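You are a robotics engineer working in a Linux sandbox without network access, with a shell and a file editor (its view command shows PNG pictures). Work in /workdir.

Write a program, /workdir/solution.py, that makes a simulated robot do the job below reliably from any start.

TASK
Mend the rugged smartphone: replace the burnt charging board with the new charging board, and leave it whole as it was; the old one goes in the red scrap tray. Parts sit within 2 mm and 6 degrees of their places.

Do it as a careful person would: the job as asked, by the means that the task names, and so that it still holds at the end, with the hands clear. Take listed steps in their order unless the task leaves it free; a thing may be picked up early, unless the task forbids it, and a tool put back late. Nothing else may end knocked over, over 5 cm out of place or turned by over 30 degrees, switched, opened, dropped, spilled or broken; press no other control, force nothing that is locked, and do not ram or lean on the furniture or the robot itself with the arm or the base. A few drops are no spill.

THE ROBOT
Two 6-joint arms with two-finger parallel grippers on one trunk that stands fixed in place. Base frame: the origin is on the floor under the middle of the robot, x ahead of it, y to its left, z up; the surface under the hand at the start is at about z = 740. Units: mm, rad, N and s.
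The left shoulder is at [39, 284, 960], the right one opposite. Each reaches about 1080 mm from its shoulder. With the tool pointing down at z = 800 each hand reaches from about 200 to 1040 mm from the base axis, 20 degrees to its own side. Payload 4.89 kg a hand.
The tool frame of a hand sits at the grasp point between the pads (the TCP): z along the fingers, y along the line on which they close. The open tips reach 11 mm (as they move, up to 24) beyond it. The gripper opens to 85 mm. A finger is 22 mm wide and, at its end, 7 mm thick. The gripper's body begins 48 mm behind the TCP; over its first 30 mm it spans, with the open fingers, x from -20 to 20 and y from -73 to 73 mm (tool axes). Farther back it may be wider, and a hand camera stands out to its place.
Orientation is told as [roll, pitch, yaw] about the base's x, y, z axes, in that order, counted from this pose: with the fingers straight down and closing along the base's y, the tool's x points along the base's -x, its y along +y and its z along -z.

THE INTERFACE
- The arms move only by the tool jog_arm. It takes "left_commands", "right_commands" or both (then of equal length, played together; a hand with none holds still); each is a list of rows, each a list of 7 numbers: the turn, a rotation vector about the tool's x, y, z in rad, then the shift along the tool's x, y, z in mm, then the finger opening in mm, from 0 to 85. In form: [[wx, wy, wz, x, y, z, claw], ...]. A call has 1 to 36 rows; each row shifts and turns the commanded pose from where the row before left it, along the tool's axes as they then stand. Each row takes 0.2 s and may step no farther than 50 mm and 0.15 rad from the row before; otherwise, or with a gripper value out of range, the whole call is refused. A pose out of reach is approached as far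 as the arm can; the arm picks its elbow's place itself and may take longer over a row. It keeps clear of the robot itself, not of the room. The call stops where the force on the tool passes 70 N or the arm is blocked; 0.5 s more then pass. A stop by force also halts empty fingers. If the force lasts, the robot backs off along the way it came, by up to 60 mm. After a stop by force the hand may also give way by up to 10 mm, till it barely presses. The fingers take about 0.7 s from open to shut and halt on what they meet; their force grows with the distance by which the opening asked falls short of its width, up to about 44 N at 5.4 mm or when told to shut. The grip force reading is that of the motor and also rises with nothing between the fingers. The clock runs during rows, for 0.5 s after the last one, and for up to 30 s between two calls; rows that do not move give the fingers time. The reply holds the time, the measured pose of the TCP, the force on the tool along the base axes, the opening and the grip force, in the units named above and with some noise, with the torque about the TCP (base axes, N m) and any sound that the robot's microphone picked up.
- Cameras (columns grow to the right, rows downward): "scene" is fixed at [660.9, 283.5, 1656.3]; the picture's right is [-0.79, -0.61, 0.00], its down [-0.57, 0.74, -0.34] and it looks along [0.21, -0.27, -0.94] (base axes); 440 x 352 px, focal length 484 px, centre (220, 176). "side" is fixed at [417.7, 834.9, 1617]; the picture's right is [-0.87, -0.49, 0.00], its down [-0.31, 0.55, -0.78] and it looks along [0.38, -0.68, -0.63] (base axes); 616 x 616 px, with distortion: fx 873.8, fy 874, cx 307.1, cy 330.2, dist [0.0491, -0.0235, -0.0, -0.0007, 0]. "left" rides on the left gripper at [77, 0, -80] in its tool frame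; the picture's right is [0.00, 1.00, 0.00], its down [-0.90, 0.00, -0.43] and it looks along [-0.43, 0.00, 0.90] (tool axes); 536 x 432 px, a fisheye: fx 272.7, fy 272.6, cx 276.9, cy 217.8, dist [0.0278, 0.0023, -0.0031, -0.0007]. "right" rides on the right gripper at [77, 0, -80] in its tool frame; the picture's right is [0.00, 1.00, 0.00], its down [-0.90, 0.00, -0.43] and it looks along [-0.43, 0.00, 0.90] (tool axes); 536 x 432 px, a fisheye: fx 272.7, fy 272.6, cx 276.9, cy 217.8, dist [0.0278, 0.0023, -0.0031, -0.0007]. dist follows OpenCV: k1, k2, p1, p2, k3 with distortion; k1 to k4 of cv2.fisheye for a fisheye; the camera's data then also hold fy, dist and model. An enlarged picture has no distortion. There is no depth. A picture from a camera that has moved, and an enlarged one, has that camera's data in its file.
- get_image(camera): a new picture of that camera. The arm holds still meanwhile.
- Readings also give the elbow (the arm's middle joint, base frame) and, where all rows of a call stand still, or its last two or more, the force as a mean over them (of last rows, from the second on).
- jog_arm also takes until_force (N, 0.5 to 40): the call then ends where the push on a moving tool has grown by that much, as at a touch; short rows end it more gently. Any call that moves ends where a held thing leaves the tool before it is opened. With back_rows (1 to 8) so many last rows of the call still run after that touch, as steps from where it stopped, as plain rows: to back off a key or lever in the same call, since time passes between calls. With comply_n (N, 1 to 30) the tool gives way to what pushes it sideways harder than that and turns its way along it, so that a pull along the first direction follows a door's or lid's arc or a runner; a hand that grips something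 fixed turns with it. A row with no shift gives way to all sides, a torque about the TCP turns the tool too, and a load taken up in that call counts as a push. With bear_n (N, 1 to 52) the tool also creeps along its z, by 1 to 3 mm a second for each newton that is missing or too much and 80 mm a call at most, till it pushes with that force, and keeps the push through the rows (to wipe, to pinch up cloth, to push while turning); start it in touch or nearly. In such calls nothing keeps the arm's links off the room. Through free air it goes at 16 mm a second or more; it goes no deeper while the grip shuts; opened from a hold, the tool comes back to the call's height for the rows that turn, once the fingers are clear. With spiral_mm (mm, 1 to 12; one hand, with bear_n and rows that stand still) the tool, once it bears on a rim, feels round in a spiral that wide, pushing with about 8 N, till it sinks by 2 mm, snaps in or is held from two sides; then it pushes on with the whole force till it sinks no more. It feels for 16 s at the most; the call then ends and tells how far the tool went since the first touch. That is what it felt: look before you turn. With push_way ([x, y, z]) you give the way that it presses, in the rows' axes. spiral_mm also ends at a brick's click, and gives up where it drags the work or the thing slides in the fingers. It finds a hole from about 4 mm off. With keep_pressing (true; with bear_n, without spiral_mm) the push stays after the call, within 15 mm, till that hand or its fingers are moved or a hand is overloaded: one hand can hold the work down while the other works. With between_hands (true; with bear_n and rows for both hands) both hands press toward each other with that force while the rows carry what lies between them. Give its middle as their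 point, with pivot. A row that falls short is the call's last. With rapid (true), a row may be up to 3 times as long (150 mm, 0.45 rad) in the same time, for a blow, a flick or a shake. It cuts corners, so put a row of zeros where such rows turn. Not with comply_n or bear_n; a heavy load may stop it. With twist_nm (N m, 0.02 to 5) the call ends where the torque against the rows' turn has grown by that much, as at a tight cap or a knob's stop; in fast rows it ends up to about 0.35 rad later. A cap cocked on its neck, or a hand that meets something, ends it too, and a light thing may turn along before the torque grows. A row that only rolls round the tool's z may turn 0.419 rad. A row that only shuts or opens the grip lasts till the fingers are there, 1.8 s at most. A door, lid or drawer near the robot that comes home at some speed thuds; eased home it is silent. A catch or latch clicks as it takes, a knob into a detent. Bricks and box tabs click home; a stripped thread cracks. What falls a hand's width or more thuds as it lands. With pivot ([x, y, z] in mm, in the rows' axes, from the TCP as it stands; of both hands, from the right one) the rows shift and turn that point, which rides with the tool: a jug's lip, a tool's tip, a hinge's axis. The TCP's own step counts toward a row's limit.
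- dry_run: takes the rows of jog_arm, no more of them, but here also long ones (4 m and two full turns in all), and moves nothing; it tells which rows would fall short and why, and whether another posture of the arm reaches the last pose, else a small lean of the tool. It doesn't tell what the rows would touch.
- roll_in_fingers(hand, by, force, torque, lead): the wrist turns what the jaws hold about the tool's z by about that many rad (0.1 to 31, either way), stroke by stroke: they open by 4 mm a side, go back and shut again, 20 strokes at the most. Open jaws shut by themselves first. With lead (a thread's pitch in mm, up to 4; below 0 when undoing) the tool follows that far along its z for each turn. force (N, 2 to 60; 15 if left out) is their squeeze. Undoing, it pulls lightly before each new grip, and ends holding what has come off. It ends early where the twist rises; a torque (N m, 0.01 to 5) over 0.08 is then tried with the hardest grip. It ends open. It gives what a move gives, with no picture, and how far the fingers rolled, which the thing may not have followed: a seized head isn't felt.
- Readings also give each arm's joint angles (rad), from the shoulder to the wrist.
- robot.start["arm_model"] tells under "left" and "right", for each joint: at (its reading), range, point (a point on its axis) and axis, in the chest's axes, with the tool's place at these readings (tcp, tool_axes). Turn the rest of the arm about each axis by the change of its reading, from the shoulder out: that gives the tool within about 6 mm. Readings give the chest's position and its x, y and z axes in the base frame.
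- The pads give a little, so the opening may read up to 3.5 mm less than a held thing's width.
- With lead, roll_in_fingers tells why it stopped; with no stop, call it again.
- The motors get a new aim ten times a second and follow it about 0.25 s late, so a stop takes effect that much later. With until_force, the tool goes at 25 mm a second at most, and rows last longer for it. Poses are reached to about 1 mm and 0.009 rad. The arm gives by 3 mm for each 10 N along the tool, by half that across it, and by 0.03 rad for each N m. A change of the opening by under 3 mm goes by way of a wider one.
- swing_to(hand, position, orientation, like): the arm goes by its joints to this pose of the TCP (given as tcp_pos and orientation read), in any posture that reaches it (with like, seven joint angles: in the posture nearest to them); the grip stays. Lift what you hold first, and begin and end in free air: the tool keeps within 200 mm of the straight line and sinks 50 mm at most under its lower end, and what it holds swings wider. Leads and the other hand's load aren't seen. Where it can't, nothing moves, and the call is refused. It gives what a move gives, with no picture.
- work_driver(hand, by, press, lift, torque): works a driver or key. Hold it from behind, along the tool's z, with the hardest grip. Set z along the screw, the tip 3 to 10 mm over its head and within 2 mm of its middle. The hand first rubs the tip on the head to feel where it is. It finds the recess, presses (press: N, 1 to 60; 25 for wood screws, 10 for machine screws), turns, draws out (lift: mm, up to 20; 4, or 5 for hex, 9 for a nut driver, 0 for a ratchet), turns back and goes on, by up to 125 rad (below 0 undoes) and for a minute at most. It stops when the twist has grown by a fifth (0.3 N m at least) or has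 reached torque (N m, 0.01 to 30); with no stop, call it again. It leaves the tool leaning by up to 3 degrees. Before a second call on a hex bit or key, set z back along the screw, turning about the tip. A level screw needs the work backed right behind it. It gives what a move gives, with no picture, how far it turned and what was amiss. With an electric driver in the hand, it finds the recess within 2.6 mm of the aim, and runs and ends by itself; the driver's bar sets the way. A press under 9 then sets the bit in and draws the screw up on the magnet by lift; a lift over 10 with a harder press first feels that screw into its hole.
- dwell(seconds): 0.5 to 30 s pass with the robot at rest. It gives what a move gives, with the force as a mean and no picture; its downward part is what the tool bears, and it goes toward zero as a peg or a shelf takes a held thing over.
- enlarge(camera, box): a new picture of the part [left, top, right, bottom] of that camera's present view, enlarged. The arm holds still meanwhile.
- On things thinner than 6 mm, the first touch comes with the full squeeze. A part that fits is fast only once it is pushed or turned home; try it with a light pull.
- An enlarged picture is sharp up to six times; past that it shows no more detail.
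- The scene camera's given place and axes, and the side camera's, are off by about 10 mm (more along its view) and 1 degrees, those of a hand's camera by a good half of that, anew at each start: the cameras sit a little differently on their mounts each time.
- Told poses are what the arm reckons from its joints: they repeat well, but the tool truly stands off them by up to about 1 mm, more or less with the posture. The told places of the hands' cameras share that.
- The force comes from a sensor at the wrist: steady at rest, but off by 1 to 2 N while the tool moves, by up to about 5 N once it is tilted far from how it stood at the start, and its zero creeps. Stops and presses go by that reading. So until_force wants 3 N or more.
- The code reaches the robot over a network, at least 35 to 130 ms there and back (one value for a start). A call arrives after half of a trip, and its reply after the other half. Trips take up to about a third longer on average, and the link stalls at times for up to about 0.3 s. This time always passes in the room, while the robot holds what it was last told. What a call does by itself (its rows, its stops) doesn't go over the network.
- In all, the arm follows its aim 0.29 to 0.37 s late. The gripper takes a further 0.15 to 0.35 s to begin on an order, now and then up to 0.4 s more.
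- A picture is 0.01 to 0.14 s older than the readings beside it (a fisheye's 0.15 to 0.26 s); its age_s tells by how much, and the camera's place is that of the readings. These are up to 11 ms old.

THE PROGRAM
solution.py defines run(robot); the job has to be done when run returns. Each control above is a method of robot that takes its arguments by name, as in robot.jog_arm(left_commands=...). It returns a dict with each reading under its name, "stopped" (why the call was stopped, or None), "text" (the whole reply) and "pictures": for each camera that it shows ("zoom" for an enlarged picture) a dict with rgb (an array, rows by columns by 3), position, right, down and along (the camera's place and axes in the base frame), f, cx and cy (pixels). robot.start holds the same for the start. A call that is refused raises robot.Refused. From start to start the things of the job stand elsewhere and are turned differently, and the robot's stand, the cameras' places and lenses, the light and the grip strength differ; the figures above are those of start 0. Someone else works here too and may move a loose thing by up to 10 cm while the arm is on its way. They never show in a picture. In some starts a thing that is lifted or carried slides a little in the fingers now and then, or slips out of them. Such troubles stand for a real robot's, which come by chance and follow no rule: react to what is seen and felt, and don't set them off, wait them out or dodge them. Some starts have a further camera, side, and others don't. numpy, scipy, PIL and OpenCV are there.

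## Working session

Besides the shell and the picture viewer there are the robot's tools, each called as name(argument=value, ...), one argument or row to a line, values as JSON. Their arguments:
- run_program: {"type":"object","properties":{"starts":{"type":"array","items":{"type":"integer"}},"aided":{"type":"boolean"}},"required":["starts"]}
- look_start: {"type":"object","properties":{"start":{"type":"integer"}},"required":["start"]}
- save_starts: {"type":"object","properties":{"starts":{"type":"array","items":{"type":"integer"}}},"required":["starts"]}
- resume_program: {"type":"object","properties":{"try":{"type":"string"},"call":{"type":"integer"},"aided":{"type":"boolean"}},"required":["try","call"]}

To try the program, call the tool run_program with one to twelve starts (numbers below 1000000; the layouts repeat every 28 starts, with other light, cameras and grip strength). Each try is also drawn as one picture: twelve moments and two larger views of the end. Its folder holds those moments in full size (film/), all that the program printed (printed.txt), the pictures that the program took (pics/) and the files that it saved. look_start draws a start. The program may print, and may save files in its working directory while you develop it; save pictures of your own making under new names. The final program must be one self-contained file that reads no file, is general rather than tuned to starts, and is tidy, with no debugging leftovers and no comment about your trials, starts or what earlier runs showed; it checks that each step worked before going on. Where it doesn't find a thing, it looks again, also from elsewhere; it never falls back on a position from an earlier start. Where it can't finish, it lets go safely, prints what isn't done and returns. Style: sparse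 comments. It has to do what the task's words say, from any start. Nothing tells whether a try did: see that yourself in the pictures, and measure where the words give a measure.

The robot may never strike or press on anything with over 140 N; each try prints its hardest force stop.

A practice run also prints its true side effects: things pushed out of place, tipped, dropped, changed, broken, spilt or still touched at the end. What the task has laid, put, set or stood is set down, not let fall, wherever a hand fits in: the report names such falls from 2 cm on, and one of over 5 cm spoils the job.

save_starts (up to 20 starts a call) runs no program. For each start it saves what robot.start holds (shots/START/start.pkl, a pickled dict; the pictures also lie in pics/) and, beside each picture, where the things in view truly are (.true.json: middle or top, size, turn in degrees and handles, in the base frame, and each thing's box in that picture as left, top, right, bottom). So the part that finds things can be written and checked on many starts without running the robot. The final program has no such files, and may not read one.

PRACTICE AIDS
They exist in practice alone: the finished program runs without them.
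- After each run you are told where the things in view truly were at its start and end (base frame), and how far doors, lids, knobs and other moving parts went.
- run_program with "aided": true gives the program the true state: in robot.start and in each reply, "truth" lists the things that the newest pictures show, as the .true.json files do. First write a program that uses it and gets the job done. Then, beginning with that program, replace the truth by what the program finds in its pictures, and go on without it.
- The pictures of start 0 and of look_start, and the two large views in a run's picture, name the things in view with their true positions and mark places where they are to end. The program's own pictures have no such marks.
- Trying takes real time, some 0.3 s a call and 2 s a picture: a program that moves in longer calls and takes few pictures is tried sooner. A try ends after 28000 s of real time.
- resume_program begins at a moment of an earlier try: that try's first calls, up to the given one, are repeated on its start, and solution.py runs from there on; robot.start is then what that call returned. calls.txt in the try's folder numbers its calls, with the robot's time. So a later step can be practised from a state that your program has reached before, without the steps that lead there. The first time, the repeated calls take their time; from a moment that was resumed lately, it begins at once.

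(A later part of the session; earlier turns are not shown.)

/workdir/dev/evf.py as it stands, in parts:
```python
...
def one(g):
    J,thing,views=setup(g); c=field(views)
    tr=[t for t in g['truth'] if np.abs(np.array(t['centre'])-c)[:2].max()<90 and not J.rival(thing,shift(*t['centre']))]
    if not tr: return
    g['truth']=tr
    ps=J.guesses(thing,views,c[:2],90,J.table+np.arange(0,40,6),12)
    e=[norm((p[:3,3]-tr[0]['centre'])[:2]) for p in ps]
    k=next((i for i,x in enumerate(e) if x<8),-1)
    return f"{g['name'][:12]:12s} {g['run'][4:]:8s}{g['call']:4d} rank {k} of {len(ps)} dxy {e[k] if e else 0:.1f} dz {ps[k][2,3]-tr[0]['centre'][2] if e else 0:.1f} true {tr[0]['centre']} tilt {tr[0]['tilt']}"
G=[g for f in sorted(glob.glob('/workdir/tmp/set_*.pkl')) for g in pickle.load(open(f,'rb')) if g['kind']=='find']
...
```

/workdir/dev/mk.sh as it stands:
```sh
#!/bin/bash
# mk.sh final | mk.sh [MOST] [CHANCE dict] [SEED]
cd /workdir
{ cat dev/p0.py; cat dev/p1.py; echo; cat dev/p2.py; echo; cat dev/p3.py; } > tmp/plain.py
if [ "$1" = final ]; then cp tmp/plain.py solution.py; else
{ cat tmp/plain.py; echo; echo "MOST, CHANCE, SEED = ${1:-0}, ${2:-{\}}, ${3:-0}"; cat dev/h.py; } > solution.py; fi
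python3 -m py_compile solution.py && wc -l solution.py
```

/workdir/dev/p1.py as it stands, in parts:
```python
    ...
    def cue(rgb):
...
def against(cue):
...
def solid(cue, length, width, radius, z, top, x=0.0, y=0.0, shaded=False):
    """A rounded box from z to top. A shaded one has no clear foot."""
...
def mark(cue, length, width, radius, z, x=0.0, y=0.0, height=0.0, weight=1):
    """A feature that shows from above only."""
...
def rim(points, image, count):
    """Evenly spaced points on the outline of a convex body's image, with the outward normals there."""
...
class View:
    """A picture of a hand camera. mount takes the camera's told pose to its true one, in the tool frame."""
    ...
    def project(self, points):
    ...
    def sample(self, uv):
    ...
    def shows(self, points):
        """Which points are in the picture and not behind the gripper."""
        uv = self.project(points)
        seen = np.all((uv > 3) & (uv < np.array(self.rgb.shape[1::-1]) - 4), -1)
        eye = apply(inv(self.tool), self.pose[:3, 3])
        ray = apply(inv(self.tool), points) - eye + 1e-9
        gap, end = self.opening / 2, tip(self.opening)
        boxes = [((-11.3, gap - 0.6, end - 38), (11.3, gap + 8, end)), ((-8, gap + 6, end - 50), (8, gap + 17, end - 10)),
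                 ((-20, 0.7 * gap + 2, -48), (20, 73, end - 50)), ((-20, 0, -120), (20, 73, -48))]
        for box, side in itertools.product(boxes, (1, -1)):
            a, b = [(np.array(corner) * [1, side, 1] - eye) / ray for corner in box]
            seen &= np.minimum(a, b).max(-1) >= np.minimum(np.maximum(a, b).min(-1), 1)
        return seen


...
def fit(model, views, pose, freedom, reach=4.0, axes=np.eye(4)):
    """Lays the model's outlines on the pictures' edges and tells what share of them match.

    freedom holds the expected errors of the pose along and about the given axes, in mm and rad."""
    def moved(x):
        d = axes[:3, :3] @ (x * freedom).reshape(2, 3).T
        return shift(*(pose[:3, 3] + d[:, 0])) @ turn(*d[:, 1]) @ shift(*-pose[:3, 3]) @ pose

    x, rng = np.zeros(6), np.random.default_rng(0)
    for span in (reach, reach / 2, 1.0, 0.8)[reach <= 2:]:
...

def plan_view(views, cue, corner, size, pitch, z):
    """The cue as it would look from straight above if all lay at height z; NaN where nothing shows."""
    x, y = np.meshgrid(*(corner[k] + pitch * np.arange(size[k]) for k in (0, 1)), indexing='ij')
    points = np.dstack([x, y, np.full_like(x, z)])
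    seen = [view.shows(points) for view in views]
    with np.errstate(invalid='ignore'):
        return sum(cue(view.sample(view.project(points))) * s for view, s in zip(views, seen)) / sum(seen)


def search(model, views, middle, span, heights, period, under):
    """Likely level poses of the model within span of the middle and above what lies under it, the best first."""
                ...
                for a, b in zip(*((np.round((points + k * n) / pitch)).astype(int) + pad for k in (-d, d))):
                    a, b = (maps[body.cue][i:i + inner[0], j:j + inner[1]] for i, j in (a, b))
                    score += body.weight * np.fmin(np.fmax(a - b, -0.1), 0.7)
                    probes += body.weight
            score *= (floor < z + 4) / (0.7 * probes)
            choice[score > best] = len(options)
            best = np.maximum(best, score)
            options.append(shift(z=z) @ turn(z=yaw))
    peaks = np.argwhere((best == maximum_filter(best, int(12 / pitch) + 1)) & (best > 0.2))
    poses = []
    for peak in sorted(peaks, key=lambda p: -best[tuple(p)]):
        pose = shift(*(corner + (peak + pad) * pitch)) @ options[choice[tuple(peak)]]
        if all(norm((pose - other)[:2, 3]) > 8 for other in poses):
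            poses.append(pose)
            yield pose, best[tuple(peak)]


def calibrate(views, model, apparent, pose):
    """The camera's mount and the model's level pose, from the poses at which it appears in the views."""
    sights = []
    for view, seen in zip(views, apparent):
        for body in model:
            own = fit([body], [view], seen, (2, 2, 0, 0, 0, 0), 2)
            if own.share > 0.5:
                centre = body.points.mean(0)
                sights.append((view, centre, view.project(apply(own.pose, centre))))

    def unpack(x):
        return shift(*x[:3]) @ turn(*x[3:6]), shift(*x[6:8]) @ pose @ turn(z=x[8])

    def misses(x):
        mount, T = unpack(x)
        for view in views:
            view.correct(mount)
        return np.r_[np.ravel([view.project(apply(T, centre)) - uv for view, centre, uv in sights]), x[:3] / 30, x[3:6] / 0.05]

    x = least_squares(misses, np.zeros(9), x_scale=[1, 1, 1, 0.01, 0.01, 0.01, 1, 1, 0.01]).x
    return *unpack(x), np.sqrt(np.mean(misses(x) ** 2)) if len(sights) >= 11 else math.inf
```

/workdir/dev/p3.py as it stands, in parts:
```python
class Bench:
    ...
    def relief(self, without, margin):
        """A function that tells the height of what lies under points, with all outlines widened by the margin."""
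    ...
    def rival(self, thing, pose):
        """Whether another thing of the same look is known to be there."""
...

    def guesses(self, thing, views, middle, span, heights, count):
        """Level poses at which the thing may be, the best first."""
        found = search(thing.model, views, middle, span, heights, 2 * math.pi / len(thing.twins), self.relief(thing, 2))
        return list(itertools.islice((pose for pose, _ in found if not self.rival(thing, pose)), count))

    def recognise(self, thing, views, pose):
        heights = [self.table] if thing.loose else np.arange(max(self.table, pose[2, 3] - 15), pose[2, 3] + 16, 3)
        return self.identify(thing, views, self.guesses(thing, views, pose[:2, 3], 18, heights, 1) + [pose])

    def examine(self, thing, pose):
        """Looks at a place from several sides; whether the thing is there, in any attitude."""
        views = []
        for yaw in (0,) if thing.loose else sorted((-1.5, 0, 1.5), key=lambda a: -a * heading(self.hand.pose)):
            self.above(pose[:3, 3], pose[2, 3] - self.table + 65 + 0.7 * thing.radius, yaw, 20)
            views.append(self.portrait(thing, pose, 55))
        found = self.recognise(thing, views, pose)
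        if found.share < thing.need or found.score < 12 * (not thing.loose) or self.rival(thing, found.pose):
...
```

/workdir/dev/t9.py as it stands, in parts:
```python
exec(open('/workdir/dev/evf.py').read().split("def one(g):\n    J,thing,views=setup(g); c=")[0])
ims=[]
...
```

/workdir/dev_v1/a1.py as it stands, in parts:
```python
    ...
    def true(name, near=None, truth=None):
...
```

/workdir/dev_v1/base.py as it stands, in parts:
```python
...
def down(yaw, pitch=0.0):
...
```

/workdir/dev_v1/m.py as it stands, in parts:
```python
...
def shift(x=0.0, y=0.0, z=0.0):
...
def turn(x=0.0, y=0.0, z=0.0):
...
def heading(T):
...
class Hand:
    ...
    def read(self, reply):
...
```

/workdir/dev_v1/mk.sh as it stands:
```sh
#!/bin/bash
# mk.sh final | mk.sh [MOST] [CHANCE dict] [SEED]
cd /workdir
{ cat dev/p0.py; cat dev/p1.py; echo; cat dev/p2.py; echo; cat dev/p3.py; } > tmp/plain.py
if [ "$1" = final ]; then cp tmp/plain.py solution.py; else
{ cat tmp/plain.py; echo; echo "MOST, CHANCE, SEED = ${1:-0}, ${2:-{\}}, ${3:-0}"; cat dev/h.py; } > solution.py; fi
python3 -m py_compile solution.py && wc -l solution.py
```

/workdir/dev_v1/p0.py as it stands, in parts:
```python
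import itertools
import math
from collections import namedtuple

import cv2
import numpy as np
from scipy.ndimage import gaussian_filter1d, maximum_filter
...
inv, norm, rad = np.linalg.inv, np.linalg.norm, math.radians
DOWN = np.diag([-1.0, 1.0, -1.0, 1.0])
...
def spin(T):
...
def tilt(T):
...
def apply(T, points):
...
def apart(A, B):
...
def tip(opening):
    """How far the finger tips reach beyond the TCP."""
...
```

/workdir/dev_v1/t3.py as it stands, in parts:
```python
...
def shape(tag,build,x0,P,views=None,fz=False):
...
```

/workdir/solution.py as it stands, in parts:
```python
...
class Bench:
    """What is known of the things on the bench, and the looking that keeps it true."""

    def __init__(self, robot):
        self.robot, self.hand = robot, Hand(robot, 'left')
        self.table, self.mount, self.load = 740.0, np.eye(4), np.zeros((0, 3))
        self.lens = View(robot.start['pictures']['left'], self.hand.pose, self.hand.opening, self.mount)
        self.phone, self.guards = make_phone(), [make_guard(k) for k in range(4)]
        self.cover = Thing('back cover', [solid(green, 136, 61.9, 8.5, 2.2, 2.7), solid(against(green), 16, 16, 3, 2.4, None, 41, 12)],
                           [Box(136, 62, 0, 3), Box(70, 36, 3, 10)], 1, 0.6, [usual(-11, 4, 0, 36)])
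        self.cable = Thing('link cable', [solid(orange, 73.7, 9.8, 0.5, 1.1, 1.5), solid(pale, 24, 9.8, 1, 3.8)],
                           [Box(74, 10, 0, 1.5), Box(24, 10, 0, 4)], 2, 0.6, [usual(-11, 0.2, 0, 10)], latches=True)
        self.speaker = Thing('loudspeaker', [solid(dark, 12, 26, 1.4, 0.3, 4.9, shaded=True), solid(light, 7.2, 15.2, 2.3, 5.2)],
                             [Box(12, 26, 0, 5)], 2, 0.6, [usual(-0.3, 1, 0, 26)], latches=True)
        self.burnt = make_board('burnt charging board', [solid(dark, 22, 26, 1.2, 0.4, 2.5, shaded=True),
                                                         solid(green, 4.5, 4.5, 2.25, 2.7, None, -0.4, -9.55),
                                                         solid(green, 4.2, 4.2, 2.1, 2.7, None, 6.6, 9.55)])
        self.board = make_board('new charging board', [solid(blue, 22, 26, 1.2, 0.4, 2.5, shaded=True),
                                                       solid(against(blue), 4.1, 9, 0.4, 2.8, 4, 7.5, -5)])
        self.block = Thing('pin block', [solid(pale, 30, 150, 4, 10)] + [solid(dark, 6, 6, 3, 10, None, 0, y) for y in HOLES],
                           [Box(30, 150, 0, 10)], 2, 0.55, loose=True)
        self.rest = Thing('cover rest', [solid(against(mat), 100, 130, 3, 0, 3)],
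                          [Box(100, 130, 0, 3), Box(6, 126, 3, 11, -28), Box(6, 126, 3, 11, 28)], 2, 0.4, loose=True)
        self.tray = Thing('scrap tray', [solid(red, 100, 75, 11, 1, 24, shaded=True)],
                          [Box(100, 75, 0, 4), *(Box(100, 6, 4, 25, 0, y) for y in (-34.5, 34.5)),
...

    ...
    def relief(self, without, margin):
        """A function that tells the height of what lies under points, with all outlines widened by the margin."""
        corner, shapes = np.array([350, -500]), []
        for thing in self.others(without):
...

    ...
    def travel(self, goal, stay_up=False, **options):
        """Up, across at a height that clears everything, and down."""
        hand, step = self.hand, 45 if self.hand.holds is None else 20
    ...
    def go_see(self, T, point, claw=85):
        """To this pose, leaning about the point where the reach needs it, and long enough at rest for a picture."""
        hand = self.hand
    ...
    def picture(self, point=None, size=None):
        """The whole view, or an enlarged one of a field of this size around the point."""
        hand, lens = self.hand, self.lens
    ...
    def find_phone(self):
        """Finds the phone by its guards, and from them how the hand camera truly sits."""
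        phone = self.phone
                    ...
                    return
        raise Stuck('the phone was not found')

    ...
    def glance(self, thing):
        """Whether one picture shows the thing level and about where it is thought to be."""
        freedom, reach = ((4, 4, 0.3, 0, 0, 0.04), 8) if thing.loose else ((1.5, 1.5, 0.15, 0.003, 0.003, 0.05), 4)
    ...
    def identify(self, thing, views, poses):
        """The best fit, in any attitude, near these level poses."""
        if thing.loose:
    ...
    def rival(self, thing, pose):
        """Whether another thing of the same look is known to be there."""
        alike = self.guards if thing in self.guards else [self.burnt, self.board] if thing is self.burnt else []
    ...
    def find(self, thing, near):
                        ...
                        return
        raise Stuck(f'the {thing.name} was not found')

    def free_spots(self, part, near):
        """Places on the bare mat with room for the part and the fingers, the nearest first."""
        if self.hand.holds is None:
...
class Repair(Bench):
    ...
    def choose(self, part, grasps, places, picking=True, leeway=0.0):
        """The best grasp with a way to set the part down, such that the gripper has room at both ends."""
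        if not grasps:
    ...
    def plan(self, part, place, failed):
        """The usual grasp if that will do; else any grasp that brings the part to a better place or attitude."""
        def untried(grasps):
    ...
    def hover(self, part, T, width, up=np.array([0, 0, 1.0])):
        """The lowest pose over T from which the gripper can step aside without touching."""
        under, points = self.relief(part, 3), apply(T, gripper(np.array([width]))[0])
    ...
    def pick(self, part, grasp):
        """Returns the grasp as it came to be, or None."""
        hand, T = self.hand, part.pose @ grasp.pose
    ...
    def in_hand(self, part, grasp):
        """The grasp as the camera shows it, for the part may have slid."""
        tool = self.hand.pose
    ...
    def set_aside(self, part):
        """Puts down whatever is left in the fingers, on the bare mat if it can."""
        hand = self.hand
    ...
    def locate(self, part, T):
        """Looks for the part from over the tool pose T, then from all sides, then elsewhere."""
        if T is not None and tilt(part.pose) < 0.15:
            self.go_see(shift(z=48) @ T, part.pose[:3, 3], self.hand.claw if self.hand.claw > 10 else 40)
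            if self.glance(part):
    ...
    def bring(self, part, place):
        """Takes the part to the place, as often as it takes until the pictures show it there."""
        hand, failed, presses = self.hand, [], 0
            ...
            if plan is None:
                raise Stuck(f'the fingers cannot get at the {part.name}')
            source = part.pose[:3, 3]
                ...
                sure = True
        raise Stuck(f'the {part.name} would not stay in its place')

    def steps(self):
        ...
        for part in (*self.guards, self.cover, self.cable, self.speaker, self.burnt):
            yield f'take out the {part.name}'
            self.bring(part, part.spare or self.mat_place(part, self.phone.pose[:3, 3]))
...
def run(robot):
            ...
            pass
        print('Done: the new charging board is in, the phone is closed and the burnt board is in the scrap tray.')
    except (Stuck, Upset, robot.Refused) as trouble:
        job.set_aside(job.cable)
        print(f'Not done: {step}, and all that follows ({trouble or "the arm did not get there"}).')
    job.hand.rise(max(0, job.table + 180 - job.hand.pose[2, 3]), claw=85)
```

View /workdir/tmp/m.png

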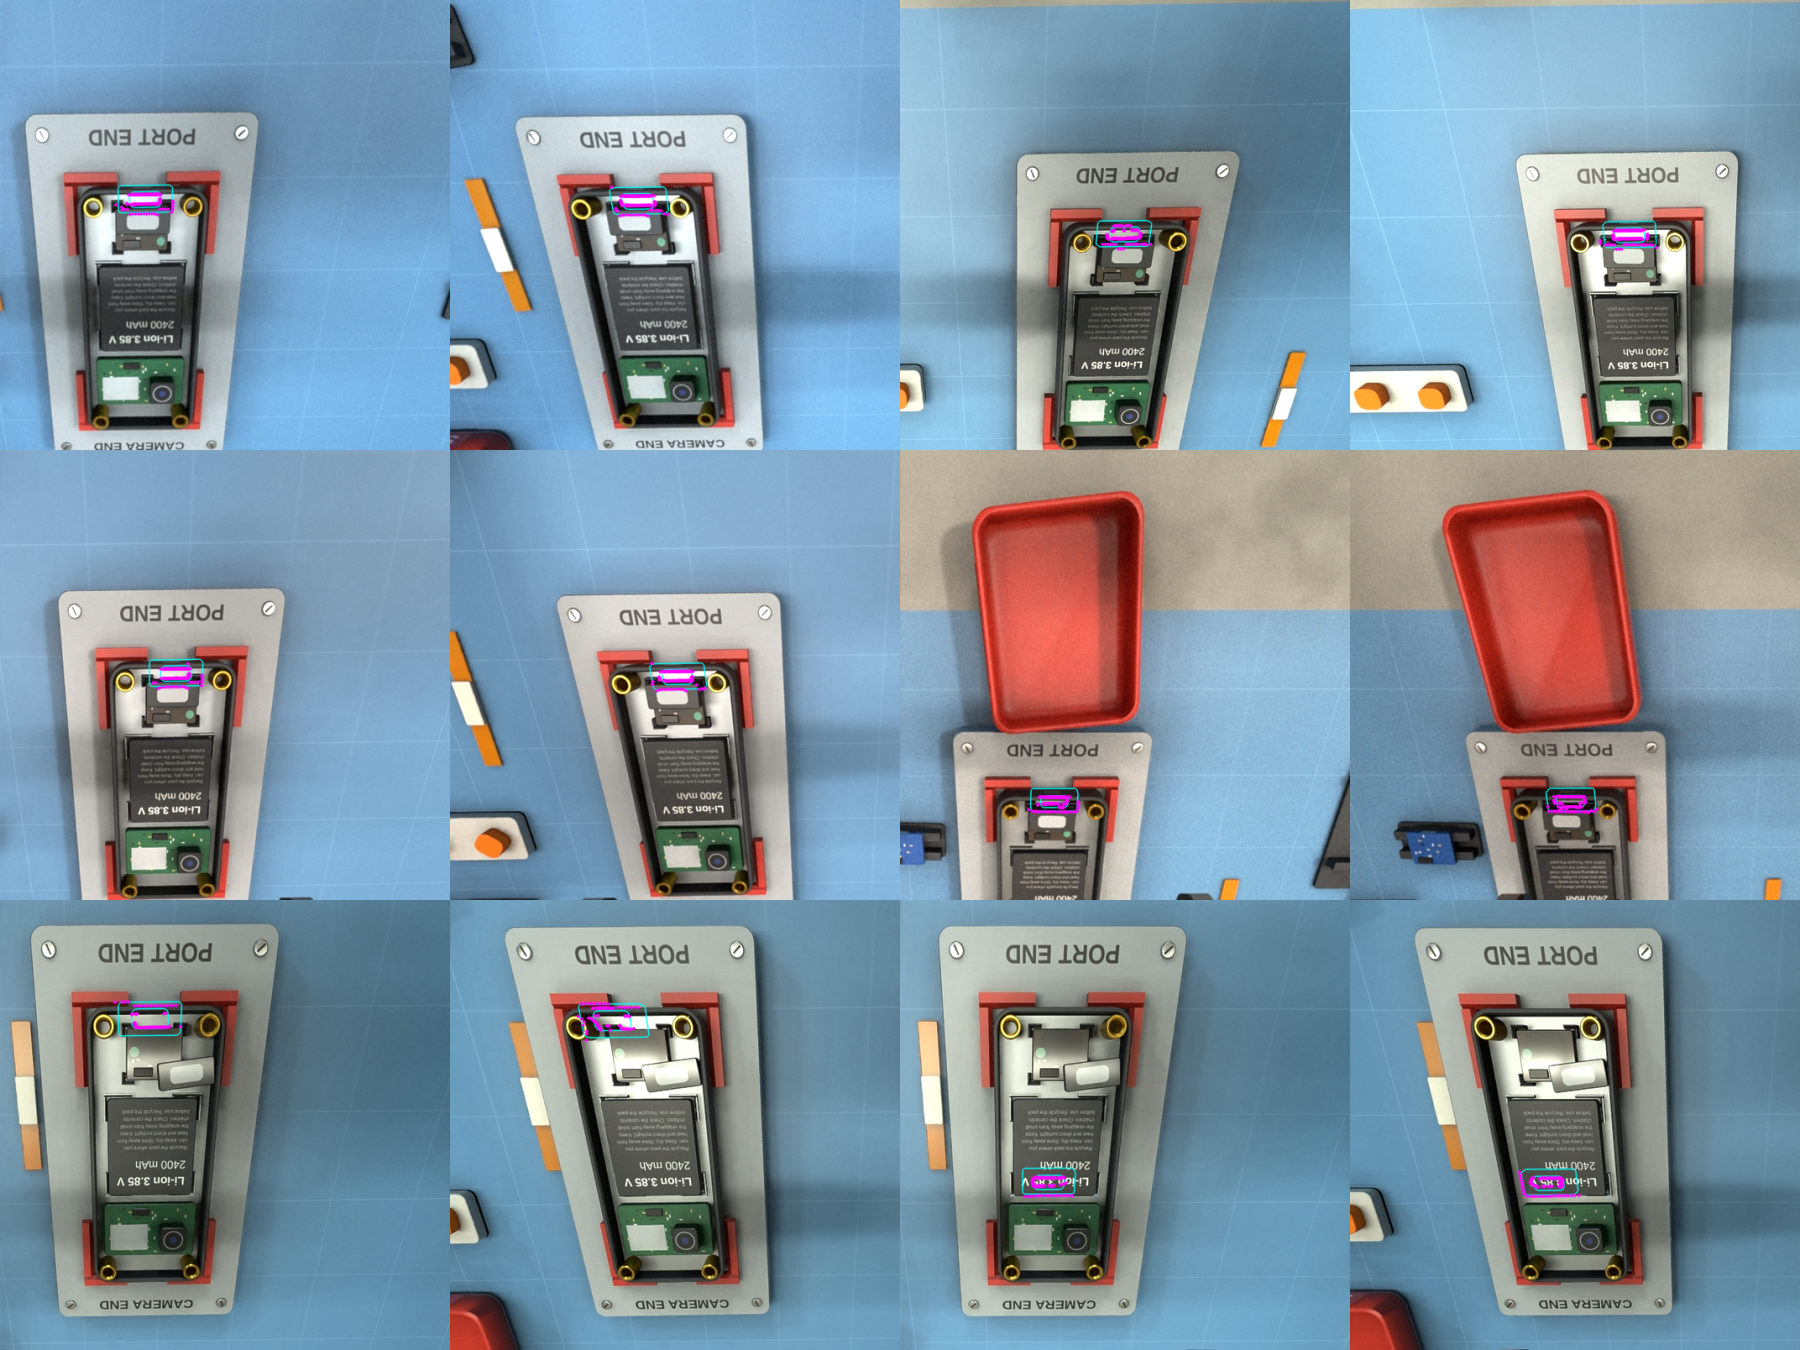

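```bash
cd /workdir && python3 - <<'E'
p1=open('dev/p1.py').read()
p1=p1.replace("maximum_filter(best, int(12 / pitch) + 1)","maximum_filter(best, 3)")
p1=p1.replace("if all(norm((pose - other)[:2, 3]) > 8 for other in poses):","if all(norm((pose - other)[:2, 3]) > 0.4 * radius for other in poses):")
open('dev/p1.py','w').write(p1)
p3=open('dev/p3.py').read()
old=p3[p3.index("    def guesses("):p3.index("    def recognise(")]
p3=p3.replace(old,'''    def guesses(self, thing, views, middle, span, heights, count):
        """Level poses at which the thing may be, by all its features and by its bare shape, as if face down."""
        bare, under, poses = [body for body in thing.model if not body.flat], self.relief(thing, 2), []
        for model in [thing.model] + [bare] * (0 < len(bare) < len(thing.model)):
            found = search(model, views, middle, span, heights, 2 * math.pi / len(thing.twins), under)
            found = itertools.islice((pose for pose, _ in found if not self.rival(thing, pose)), 12 * count)
            if thing.radius < 25:
                fits = (fit(model, views, pose, (2, 2, 3, 0.1, 0.1, 0.1), 3) for pose in found)
                found = [f.pose for f in sorted(fits, key=lambda f: -f.score)]
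            limit = len(poses) + count
            for pose in found:
                if len(poses) < limit and all(apart(pose, other) > 6 for other in poses):
                    poses.append(shift(*pose[:3, 3]) @ turn(z=heading(pose)))
        return poses

''')
open('dev/p3.py','w').write(p3)
s=open('dev/evf.py').read()
s=s.replace("ps=J.guesses(thing,views,c[:2],90,J.table+np.arange(0,40,6),12)","t0=time.process_time(); ps=J.guesses(thing,views,c[:2],90,J.table+np.arange(0,40,6),3); dt=time.process_time()-t0")
s=s.replace("tilt {tr[0]['tilt']}\"","tilt {tr[0]['tilt']} cpu {dt:.1f}\"").replace("e=[norm((p[:3,3]-tr[0]['centre'])[:2]) for p in ps]","e=[min(norm((p[:3,3]-t['centre'])[:2]) for t in tr) for p in ps]")
open('dev/evf.py','w').write(s)
E
export OMP_NUM_THREADS=1 OPENBLAS_NUM_THREADS=1; python3 dev/evf.py > tmp/o2.txt; grep -c "rank 0" tmp/o2.txt; grep -v "rank 0" tmp/o2.txt; awk '{print $1,$NF}' tmp/o2.txt | sort -k1,1 -k2,2nr | awk '!s[$1]++'; python3 dev/ev.py examine speaker > tmp/o.txt; grep ^MISS tmp/o.txt
```

```text
78
corner guard start15  198 rank 1 of 3 dxy 1.1 dz -2.5 true [739.0, 1.0, 747.0] tilt 180 cpu 1.1
corner guard start16  111 rank 1 of 3 dxy 1.2 dz -5.3 true [815.0, -9.0, 748.0] tilt 90 cpu 1.3
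corner guard start19   63 rank 2 of 3 dxy 1.6 dz -6.5 true [825.0, 25.0, 748.0] tilt 90 cpu 1.1
corner guard start8   107 rank 1 of 3 dxy 1.4 dz -7.2 true [751.0, 56.0, 747.0] tilt 90 cpu 1.1
corner guard start8   157 rank 1 of 3 dxy 1.1 dz -6.1 true [683.0, 6.0, 747.0] tilt 90 cpu 1.0
corner guard start8   238 rank 2 of 3 dxy 0.8 dz -3.0 true [793.0, 6.0, 747.0] tilt 90 cpu 1.1
corner guard start8   265 rank 1 of 3 dxy 3.9 dz -13.1 true [771.0, 53.0, 747.0] tilt 90 cpu 1.1
loudspeaker  start18  376 rank -1 of 6 dxy 45.4 dz -9.9 true [696.0, 115.0, 766.0] tilt 0 cpu 2.3
loudspeaker  start18  483 rank -1 of 6 dxy 48.8 dz -13.4 true [696.0, 115.0, 766.0] tilt 0 cpu 2.4
new charging start4   326 rank 1 of 4 dxy 1.5 dz 0.7 true [647.0, 22.0, 742.0] tilt 176 cpu 3.1
new charging start4   343 rank 3 of 4 dxy 0.9 dz -1.0 true [667.0, 38.0, 742.0] tilt 176 cpu 3.0
new charging start4   366 rank 3 of 5 dxy 0.9 dz -1.8 true [646.0, -6.0, 742.0] tilt 176 cpu 3.1
new charging start4   392 rank 3 of 4 dxy 0.3 dz -2.1 true [738.0, 50.0, 762.0] tilt 176 cpu 3.1
back 0.9
burnt 4.2
corner 1.5
link 1.1
loudspeaker 2.4
new 3.1
```

```bash
cd /workdir && cat > dev/p2.py <<'E'
# The things. Each frame lies under the middle of its thing, with x toward the phone's camera end.

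Box = namedtuple('Box', 'length width low top x y', defaults=(0.0, 0.0))
Grasp = namedtuple('Grasp', 'pose width worth')
Place = namedtuple('Place', 'base pose slack ways')  # slack: x, y, z, tilt, heading; ways: (cost, pose in the place)
PLAY = 6.0
CORNERS = [(1, -1), (1, 1), (-1, -1), (-1, 1)]
POSTS = [(60.2 * i, 23.2 * j) for i, j in CORNERS]
HOLES = [60, 20, -20, -60]


def grid(box, pitch):
    spans = (box.x - box.length / 2, box.length), (box.y - box.width / 2, box.width), (box.low, box.top - box.low)
    return np.array(list(product(*(a + np.linspace(0, d, math.ceil(d / pitch) + 1) for a, d in spans))))


def usual(x, z, lean, width):
    """A grasp across y with the fingers' near lower corner at (x, z)."""
    return Grasp(shift(x, 0, z) @ turn(y=-lean) @ DOWN @ shift(-11, 0, -tip(width)), width, 1.0)


class Thing:
    """model is what the camera sees of it, boxes what the fingers meet, turns its symmetry about z."""

    def __init__(self, name, model, boxes, turns=1, need=0.6, grasps=(), latches=False, loose=False):
        self.name, self.model, self.boxes, self.need = name, model, boxes, need
        self.twins, self.period = [turn(z=2 * math.pi * k / turns) for k in range(turns)], 2 * math.pi / turns
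        self.grasps, self.latches, self.loose = list(grasps), latches, loose
        self.points = np.vstack([grid(box, 4) for box in boxes])
        self.radius = norm(self.points[:, :2], axis=1).max()
        self.pose = self.seat = self.spare = None
        self.latched = False

    def twin(self, pose, like):
        """Of the poses that look the same, the one nearest to another."""
        return max((pose @ T for T in self.twins), key=lambda T: np.trace(T[:3, :3].T @ like[:3, :3]))

    def any_grasps(self):
        """All ways to take one of its boxes between the fingers, whatever lies around it."""
        found = []
        frames = [turn(z=k * math.pi / 2) for k in range(4)] + [turn(x=k * math.pi / 2) for k in (1, -1)]
        offsets = np.array(list(product(np.arange(-18, 19, 1.5), np.arange(-10, 10.1, 1))))
        clouds = [grid(box, 1.5) for box in self.boxes]

        def covered(points, margin):
            inside = np.abs(points[:, 0] - offsets[:, :1]) < 11 + margin
            return np.sum(inside & (points[:, 2] < offsets[:, 1:] + margin), 1)

        for frame, cloud in product(frames, clouds):
            centre = shift(*cloud.mean(0)) @ frame
            local, width = apply(inv(centre), np.vstack(clouds)), np.ptp(apply(inv(centre), cloud)[:, 1])
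            out = np.abs(local[:, 1]) - width / 2
            flank, beyond = (np.unique(local[rows] * [1, 0, 1], axis=0) for rows in (np.abs(out) < 0.1, out > 0.3))
            if not 3 < width < 75 or np.ptp(cloud[:, 0]) < 5 or np.any(norm(beyond, axis=1) < 1.2):
                continue
            for lean in np.radians(np.arange(0, 360, 9)):
                R = turn(y=-lean) @ DOWN
                area = covered(apply(inv(R), flank), -0.8) / len(flank) * np.prod(np.ptp(flank, axis=0)[::2])
                for k in np.flatnonzero((area > 5) & (covered(apply(inv(R), beyond), 0.7) == 0)):
                    x, z = offsets[k]
                    worth = math.sqrt(min(area[k], 40) / 40) - 0.008 * abs(x) - 0.15 * (width > 40)
                    found.append(Grasp(centre @ R @ shift(x, 0, z - tip(width)), width, worth))
        return found


def make_phone():
    boxes = [Box(199, 109, 0, 14), Box(136, 62, 14, 18), Box(48, 44, 18, 25, -6), Box(2, 48, 18, 23, -31),
             Box(30, 50, 18, 24.5, 39), Box(14, 14, 24, 32, 41, 12)]
    for (i, j), post in zip(CORNERS, POSTS):
        boxes += [Box(40, 6, 14, 19, 54.5 * i, 34 * j), Box(6, 25, 14, 19, 71.5 * i, 24.5 * j),
                  Box(68, 3, 14, 29, 34 * i, 29.5 * j), Box(3, 31, 14, 29, 66.5 * i, 15.5 * j),
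                  Box(8, 8, 18, 32, *post), Box(5, 6, 18, 22, -49 + 10.5 * i, 12 * j)]
    return Thing('phone', [solid(orange, 15, 15, 5, 32.3, 40.7, *post) for post in POSTS], boxes, 2)


def make_guard(k):
    model = [solid(orange, 4.4, 4.4, 2.2, -5.6, 0), solid(orange, 15, 15, 5, 0.3, 8.7)]
    boxes = [Box(15, 6, 0, 9), Box(6, 15, 0, 9), Box(12, 12, 0, 9), Box(4, 4, -6, 0)]
    leaning = [usual(-11 + 15 * min(a, 0.4), 1 - 1.25 * min(a, 0.4), a, 15) for a in np.radians(np.arange(0, 37, 2))]
    grasps = [g._replace(pose=turn(z=i * math.pi / 2) @ g.pose) for g in leaning for i in range(4)]
    return Thing(f'corner guard {k + 1}', model, boxes, 4, 0.7, grasps, latches=True)


def make_cover():
    model = [solid(green, 136, 61.9, 8.5, 2.2, 2.7), mark(against(green), 16, 16, 3, 2.4, 41, 12)]
    return Thing('back cover', model, [Box(136, 62, 0, 3), Box(70, 36, 3, 10)], grasps=[usual(-11, 4, 0, 36)])


def make_cable():
    model = [solid(orange, 73.7, 9.8, 0.5, 1.1, 1.5), mark(pale, 24, 9.8, 1, 3.8)]
    boxes = [Box(74, 10, 0, 1.5), Box(24, 10, 0, 4)]
    return Thing('link cable', model, boxes, 2, grasps=[usual(-11, 0.2, 0, 10)], latches=True)


def make_speaker():
    model = [solid(dark, 12, 26, 1.4, 0.3, 4.9, shaded=True), mark(light, 7.2, 15.2, 2.3, 5.2, weight=3)]
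    return Thing('loudspeaker', model, [Box(12, 26, 0, 5)], 2, grasps=[usual(-0.3, 1, 0, 26)], latches=True)


def make_board(name, cue, marks):
    model = [solid(cue, 22, 26, 1.2, 0.4, 2.5, shaded=True), *marks]
    return Thing(name, model, [Box(22, 26, 0, 3.5), Box(4, 9, 3.5, 5, 7.5, -5)], grasps=[usual(-2, 0, 0.3, 26)])


def make_holders():
    holes = [mark(dark, 6, 6, 3, 10, 0, y) for y in HOLES]
    rails = [Box(6, 126, 3, 11, x) for x in (-28, 28)]
    walls = [Box(100, 6, 4, 25, 0, y) for y in (-34.5, 34.5)] + [Box(6, 75, 4, 25, x) for x in (-47, 47)]
    return (Thing('pin block', [mark(pale, 30, 150, 4, 10), *holes], [Box(30, 150, 0, 10)], 2, 0.55, loose=True),
            Thing('cover rest', [solid(against(mat), 100, 130, 3, 0, 3)], [Box(100, 130, 0, 3), *rails], 2, 0.4,
                  loose=True),
            Thing('scrap tray', [solid(red, 100, 75, 11, 1, 24, shaded=True)], [Box(100, 75, 0, 4), *walls], 2, 0.5,
                  loose=True),
            Thing('spares rest', [], [Box(24, 50, 0, 3), *(Box(5.5, 46, 3, 11, x) for x in (-6.5, 6.5))]))


def gripper(widths):
    """Points on the outside of the gripper, in the tool frame, when it is opened for each of these widths."""
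    across = np.linspace(0, 7 + PLAY / 2, 4)
    finger = np.array([(x, y, 0) for x in np.linspace(-11, 11, 9) for y in across]
                      + [(x, y, -z) for x in (-11, 11) for y in across for z in (3, 6, 9, 13, 18, 26, 38)]
                      + [(x, y, z) for x in (-7, 7) for y, z in ((13, -11), (17, -13), (32, -45))])
    finger = finger + np.c_[0 * widths, widths / 2, tip(widths)][:, None]
    body = [*product((-20, 20), (-73, 0, 73), (-48,)), *product((60, 95), (-25, 0, 25), (-68, -95))]
    return np.hstack([finger, finger * [1, -1, 1], np.broadcast_to(body, (len(widths), len(body), 3))])


class Stuck(Exception):
    """The job cannot go on."""


class Upset(Exception):
    """A move did not go as meant: the load slipped, or the arm did not get there."""


class Hand:
    def __init__(self, robot, side):
        self.robot, self.side = robot, side
        self.sound, self.holds = '', None
        self.read(robot.start)
        self.aim, self.claw = self.pose.copy(), min(85.0, self.opening)
        model = robot.start['arm_model'][side]
        points, n, z = np.array(model['point']), np.array(model['axis'][1]), np.array(model['tool_axes'][2])
        wrist = points[6] + z * ((points[5] - points[6]) @ z)
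        self.base = points[0] + robot.start['chest position']
        self.span = sum(norm(np.cross(points[b] - points[a], n)) for a, b in ((1, 3), (3, 4)))
        self.length, self.link = norm(model['tcp'] - wrist), norm(wrist - points[5])
        self.offset = (wrist - points[0]) @ n

    def read(self, reply):
        self.pose = shift(*reply[self.side + '_tcp_pos'])
        self.pose[:3, :3] = Rotation.from_euler('xyz', reply[self.side + '_orientation']).as_matrix() @ DOWN[:3, :3]
        self.opening = reply[self.side + '_opening']
        self.stopped = reply.get('stopped') or ''
        heard = ' '.join(line for line in reply.get('text', '').split('\n') if line.startswith('heard'))
        if 'snap' in heard or 'pop' in heard:
            self.sound = max(('snap', 'pop'), key=heard.rfind)

    def reaches(self, T):
        w = T[..., :3, 3] - self.length * T[..., :3, 2] - self.base
        a = np.arctan2(w[..., 1], w[..., 0]) - np.arcsin(np.clip(self.offset / norm(w[..., :2], axis=-1), -1, 1))
        n = np.stack([-np.sin(a), np.cos(a), 0 * a], -1)
        link = np.cross(T[..., :3, 2], n)
        link *= self.link / norm(link, axis=-1, keepdims=True)
        return norm(w - self.offset * n - link, axis=-1) < self.span - 10

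    def within(self, T):
        """The pose, drawn toward the shoulder as far as the reach needs."""
        T = T.copy()
        while not self.reaches(T):
            T[:2, 3] += 0.004 * (self.base[:2] - T[:2, 3])
        return T

    def play(self, rows, **options):
        self.read(self.robot.jog_arm(**{self.side + '_commands': rows}, **options))
        self.claw = rows[-1][6]
        for row in rows:
            self.aim = self.aim @ shift(*row[3:6]) @ turn(*row[:3])
        off = inv(self.aim) @ self.pose
        if self.stopped or options or norm(off[:3, 3]) > 2.5 or norm(spin(off)) > 0.02:
            self.aim = self.pose.copy()
        if self.holds is not None and abs(self.opening - self.holds) > 2:
            raise Upset
        return not self.stopped

    def move(self, *goals, step=45.0, claw=None, rest=0, **options):
        claw = float(self.claw if claw is None else claw)
        rows, T = [], self.aim
        for goal in goals:
            w, d = spin(inv(T) @ goal), goal[:3, 3] - T[:3, 3]
            n = max(1, math.ceil(norm(d) / step), math.ceil(norm(w) / 0.14))
            for i in range(n):
                rows.append([float(v) for v in (*w / n, *(T @ turn(*w * i / n))[:3, :3].T @ d / n, claw)])
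            T = goal
        rows += [[0.0] * 6 + [claw]] * rest
        return all(self.play(rows[i:i + 36], **options) for i in range(0, len(rows), 36))

    def grip(self, claw):
        self.holds = None
        self.play([[0.0] * 6 + [float(min(85, claw))]])

    def rise(self, height, **options):
        return self.move(shift(z=height) @ self.aim, **options)

    def feel(self, z, force=3):
        """Straight down to a touch that is expected at height z."""
        steps = [shift(z=z + d - self.pose[2, 3]) @ self.aim for d in range(3, -5, -1) if z + d < self.pose[2, 3]]
        return not self.move(*steps or [self.aim], step=2.5, until_force=force)

    def centre(self, goal):
        """The arm lands up to 1 mm off, so it steps aside and comes back until it stands true."""
        for k in range(10):
            miss, twist = goal[:3, 3] - self.pose[:3, 3], spin(goal @ inv(self.pose))
            if norm(miss[:2]) < 0.3 + 0.03 * k and norm(twist) < 0.007 + 0.001 * k:
                return
            if norm(miss) > 5:
                raise Upset
            T = turn(*twist * (abs(twist) > 0.0045)) @ self.aim
            T[:3, 3] = self.aim[:3, 3] + 0.7 * miss
            self.move(shift(2 * math.cos(2.4 * k), 2 * math.sin(2.4 * k), 2) @ T, T)

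E
cat > dev/p3.py <<'E'
class Bench:
    """What is known of the things on the bench, and the looking that keeps it true."""

    def __init__(self, robot):
        self.robot, self.hand = robot, Hand(robot, 'left')
        self.table, self.mount, self.load = 740.0, np.eye(4), np.zeros((0, 3))
        self.lens = View(robot.start['pictures']['left'], self.hand.pose, self.hand.opening, self.mount)
        self.phone, self.guards = make_phone(), [make_guard(k) for k in range(4)]
        self.cover, self.cable, self.speaker = make_cover(), make_cable(), make_speaker()
        self.burnt = make_board('burnt charging board', dark, [mark(green, 4.5, 4.5, 2.25, 2.7, -0.4, -9.55, weight=2),
                                                               mark(green, 4.2, 4.2, 2.1, 2.7, 6.6, 9.55, weight=2)])
        self.board = make_board('new charging board', blue, [mark(black, 4.1, 9, 0.4, 2.8, 7.5, -5, 1.2, weight=2)])
        self.block, self.rest, self.tray, self.stand = make_holders()
        self.ground = Thing('mat', [], [Box(1, 1, -1, 0)])
        self.stack = [*self.guards, self.cover, self.cable, self.speaker, self.burnt]
        self.things = [self.phone, *self.stack, self.board, self.block, self.rest, self.tray, self.stand]

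    def others(self, thing=None):
        return [t for t in self.things if t is not thing and t.pose is not None]

    def relief(self, without, margin):
        """A function that tells the height of what lies under points, with all outlines widened by the margin."""
        corner, shapes = np.array([350, -500]), []
        for thing in self.others(without):
            for box in thing.boxes:
                box = Box(*np.maximum(np.add(box[:2], 2 * margin), 0.1), *box[2:])
                points = apply(thing.pose, grid(box, 999))
                shapes.append((points[:, 2].max(), cv2.convexHull(np.int32((points[:, 1::-1] - corner[::-1]) * 32))))
        height = np.full((1700, 2400), self.table, np.float32)
        for top, outline in sorted(shapes, key=lambda shape: shape[0]):
            cv2.fillConvexPoly(height, outline, float(max(top, self.table)), shift=4)

        def under(points):
            index = np.clip(((points[..., :2] - corner) * 2 + 0.5).astype(int), 0, np.array(height.shape) - 1)
            return height[index[..., 0], index[..., 1]]
        return under

    def travel(self, goal, stay_up=False, **options):
        """Up, across at a height that clears everything, and down."""
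        hand, step = self.hand, 45 if self.hand.holds is None else 20
        points = np.vstack([*gripper(np.array([15.0, hand.opening, options.get('claw', 15)])), self.load])
        top = max([apply(t.pose, t.points)[:, 2].max() for t in self.others()] + [self.table + 32])
        for _ in range(3):
            a, b = hand.aim.copy(), goal.copy()
            swing = turn(z=(heading(b) - heading(a)) / 2)
            middle = swing @ a @ turn(*spin(inv(swing @ a) @ inv(swing) @ b) / 2)
            z = top + 7 - min((points @ T[2, :3]).min() for T in (a, middle, b))
            a[2, 3], b[2, 3] = max(a[2, 3], z), max(b[2, 3], z)
            middle[:3, 3] = (a[:3, 3] + b[:3, 3]) / 2
            b = hand.within(b)
            if not hand.move(a, a, hand.within(middle), b, step=step, **options):
                break
            if apart(hand.pose, b) < 3 and norm(spin(inv(b) @ hand.pose)) < 0.03:
                if not stay_up and apart(b, goal) > 0.1:
                    hand.move(goal, step=step, **options)
                return
        raise Upset

    def go_see(self, T, point, claw=85):
        """To this pose, leaning about the point where the reach needs it, and long enough at rest for a picture."""
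        hand = self.hand
        if self.phone.pose is not None:
            T = shift(min(0, self.phone.pose[0, 3] + 135 - T[0, 3])) @ T  # a sign stands behind the mat
        axis = np.cross(hand.base - point, [0, 0, -1])
        poses = [shift(*point) @ turn(*rad(lean) * axis / norm(axis)) @ shift(*-point) @ T for lean in range(0, 25, 3)]
        goal = next(filter(hand.reaches, poses), poses[-1])
        try:
            self.travel(goal, True, claw=claw if hand.holds is None else 0, rest=3)
        except Upset:
            hand.rise(0, rest=3)

    def above(self, point, height, yaw=0.0, x=0.0, y=0.0):
        point = np.r_[point[:2], self.table + 15]
        self.go_see(shift(*point[:2], self.table + height) @ turn(z=yaw) @ shift(x, y) @ DOWN, point)

    def picture(self, point=None, size=None):
        """The whole view, or an enlarged one of a field of this size around the point."""
        hand, lens = self.hand, self.lens
        if point is None:
            return View(self.robot.get_image(camera='left')['pictures']['left'], hand.pose, hand.opening, self.mount)
        lens.pose = hand.pose @ self.mount @ inv(lens.tool) @ lens.told
        frame = np.array(lens.rgb.shape[1::-1])
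        half = np.clip(lens.f[0] * math.atan(size / 2 / norm(point - lens.pose[:3, 3])), 20, frame.min() / 2)
        centre = np.clip(lens.project(point), half, frame - half)
        reply = self.robot.enlarge(camera='left', box=[int(v) for v in (*(centre - half), *(centre + half))])
        return View(reply['pictures']['zoom'], hand.pose, hand.opening, self.mount)

    def portrait(self, thing, pose, margin=35):
        return self.picture(apply(pose, thing.model[-1].points.mean(0) * [0, 0, 1]), 2 * thing.radius + margin)

    def find_phone(self):
        """Finds the phone by its guards, and from them how the hand camera truly sits."""
        phone = self.phone
        for x, y in ((720, 60), (760, -150), (760, 260), (600, 60)):
            self.above((x, y), 290)
            found = search(phone.model, [self.picture()], (760, y), (300, 330), [self.table], math.pi)
            if any(worth > 0.6 and self.gauge(phone.twin(pose, np.eye(4))) for pose, worth in islice(found, 2)):
                return
        raise Stuck('the phone was not found')

    def gauge(self, pose):
        phone, hand, views, apparent = self.phone, self.hand, [], []
        for yaw, x, y in ((1.57, 0, 0), (0, -10, 55), (0, -10, -55), (-1.57, 0, 0)):
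            self.above(pose[:3, 3], 110, yaw, x, y)
            views.append(self.picture(apply(pose, np.array([0, 0, 36])), 175))
            found = search(phone.model, views[-1:], pose[:2, 3], 35, self.table + np.array([-10, 0, 10]), math.pi)
            apparent += [fit(phone.model, views[-1:], phone.twin(seen, pose), (5, 5, 10, 0.02, 0.02, 0.05), 6).pose
                         for seen, _ in islice(found, 1)]
        if len(apparent) < len(views):
            return False
        _, pose, error = calibrate(views, phone.model, apparent, pose)
        if error > 1.5:
            return False
        hump = shift(z=39 + tip(0)) @ shift(*pose[:3, 3]) @ DOWN
        self.travel(shift(z=25) @ hump, claw=0, rest=2)
        touches = [math.inf]
        for depth in (0, 0, 8, 8, 16, 16):
            if hand.feel(hump[2, 3] - depth):
                touches.append(hand.pose[2, 3])
                hand.rise(6)
                if abs(touches[-1] - touches[-2]) < 1:
                    break
        else:
            return False
        error = np.mean(touches[-2:]) - hump[2, 3]
        self.table += error
        self.mount, pose, _ = calibrate(views, phone.model, [pose] * len(views), shift(z=error) @ pose)
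        lids = [fit(self.cover.model, views, pose @ T @ shift(z=29), (1, 1, 1, 0, 0, 0.01), 2) for T in phone.twins]
        phone.pose = pose @ phone.twins[np.argmax([lid.score for lid in lids])]
        self.ground.pose = shift(z=self.table)
        seats = [(*post, 32) for post in POSTS] + [(0, 0, 29), (-7, -5, 25), (-53.7, 0, 24), (-49, 0, 20)]
        for part, seat in zip(self.stack, seats):
            part.pose = phone.pose @ shift(*seat)
        return True

    def survey(self):
        middle, views = self.phone.pose[:3, 3] - [40, 0, 0], []
        for y in (-110, 110):
            self.above(middle, 260, 0, -20, y)
            views.append(self.picture())
        for thing, z in ((self.block, 0), (self.tray, 0), (self.rest, 0), (self.board, 11)):
            poses = self.guesses(thing, views, middle, (260, 380), [self.table + z], 4)
            if not any(self.examine(thing, thing.twin(pose, np.eye(4))) for pose in poses):
                self.find(thing, middle)

    def glance(self, thing):
        """Whether one picture shows the thing level and about where it is thought to be."""
        freedom, reach = ((4, 4, 0.3, 0, 0, 0.04), 8) if thing.loose else ((1.5, 1.5, 0.15, 0.003, 0.003, 0.05), 4)
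        found = fit(thing.model, [self.portrait(thing, thing.pose)], thing.pose, freedom, reach)
        if found.share < thing.need + 0.1 * (not thing.loose) or apart(found.pose, thing.pose) > 0.6 * reach:
            return False
        thing.pose = found.pose
        return True

    def stays(self, base):
        """Whether a holder still stands where it stood; if not, it is found anew."""
        if not base.loose or self.glance(base):
            return True
        if not self.examine(base, base.pose):
            self.find(base, base.pose[:3, 3])
        return False

    def rival(self, thing, pose):
        """Whether another thing of the same look is known to be there."""
        alike = self.guards if thing in self.guards else [self.burnt, self.board] if thing is self.burnt else []
        return any(t is not thing and t.pose is not None and norm((t.pose - pose)[:2, 3]) < 8 for t in alike)

    def guesses(self, thing, views, middle, span, heights, count):
        """Level poses at which the thing may be, by all its features and by its bare shape, as if face down."""
        bare, under, poses = [body for body in thing.model if not body.flat], self.relief(thing, 2), []
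        models = [thing.model] + [bare] * (0 < len(bare) < len(thing.model))
        for k, model in enumerate(models):
            found = search(model, views, middle, span, heights, thing.period, under)
            found = islice((pose for pose, _ in found if not self.rival(thing, pose)), 6 * count)
            if thing.radius < 25:
                fits = [fit(model, views, pose, (2, 2, 3, 0.1, 0.1, 0.1), 3) for pose in found]
                found = [f.pose for f in sorted(fits, key=lambda f: -f.score)]
            for pose in found:
                if len(poses) < count * (k + 1) // len(models) and all(apart(pose, other) > 6 for other in poses):
                    poses.append(shift(*pose[:3, 3]) @ turn(z=heading(pose)))
        return poses

    def attitudes(self, thing):
        if thing in self.guards:
            return [turn(z=rad(yaw)) @ turn(y=rad(lean)) for lean in (0, 25, 51, 90, 135, 180)
                    for yaw in range(0, 360 if lean % 180 else 90, 30)]
        leans = [(0, 0), (180, 0)] + [v for a in (-22, 22, -50, 50, -90, 90) for v in ((a, 0), (0, a))
                                      if abs(a) < 25 or thing.radius < 25 or (v[0] and thing is self.cable)]
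        return [turn(z=yaw) @ turn(*np.radians(v)) for v in leans for yaw in np.arange(0, thing.period, math.pi / 2)]

    def identify(self, thing, views, poses):
        """The best fit, in any attitude, near these level poses."""
        if thing.loose:
            fits = [fit(thing.model, views, pose @ turn(z=yaw), (8, 8, 0.3, 0, 0, 0.08), 16)
                    for pose in poses for yaw in (0, math.pi / 2)]
            return fit(thing.model, views, max(fits, key=lambda f: f.score).pose, (4, 4, 0.3, 0, 0, 0.04), 6)
        low, high = self.relief(thing, -1), self.relief(thing, 1.5)
        homes = [self.phone.pose @ thing.seat.pose] if thing.seat else []
        if thing in self.guards:
            homes = [self.phone.pose @ shift(*post, 32) for post in POSTS]
            homes += [self.block.pose @ shift(0, y, 10) for y in HOLES]

        def rated(start, freedom, reach):
            """The fit, less what it sinks into other things or floats over them."""
            found = fit(thing.model, views, start, freedom, reach)
            points = apply(found.pose, thing.points)
            amiss = max((low(points) - points[:, 2]).max(), (points[:, 2] - high(points)).min())
            if tilt(found.pose) < 0.5 and any(apart(found.pose, T) < 5 for T in homes):
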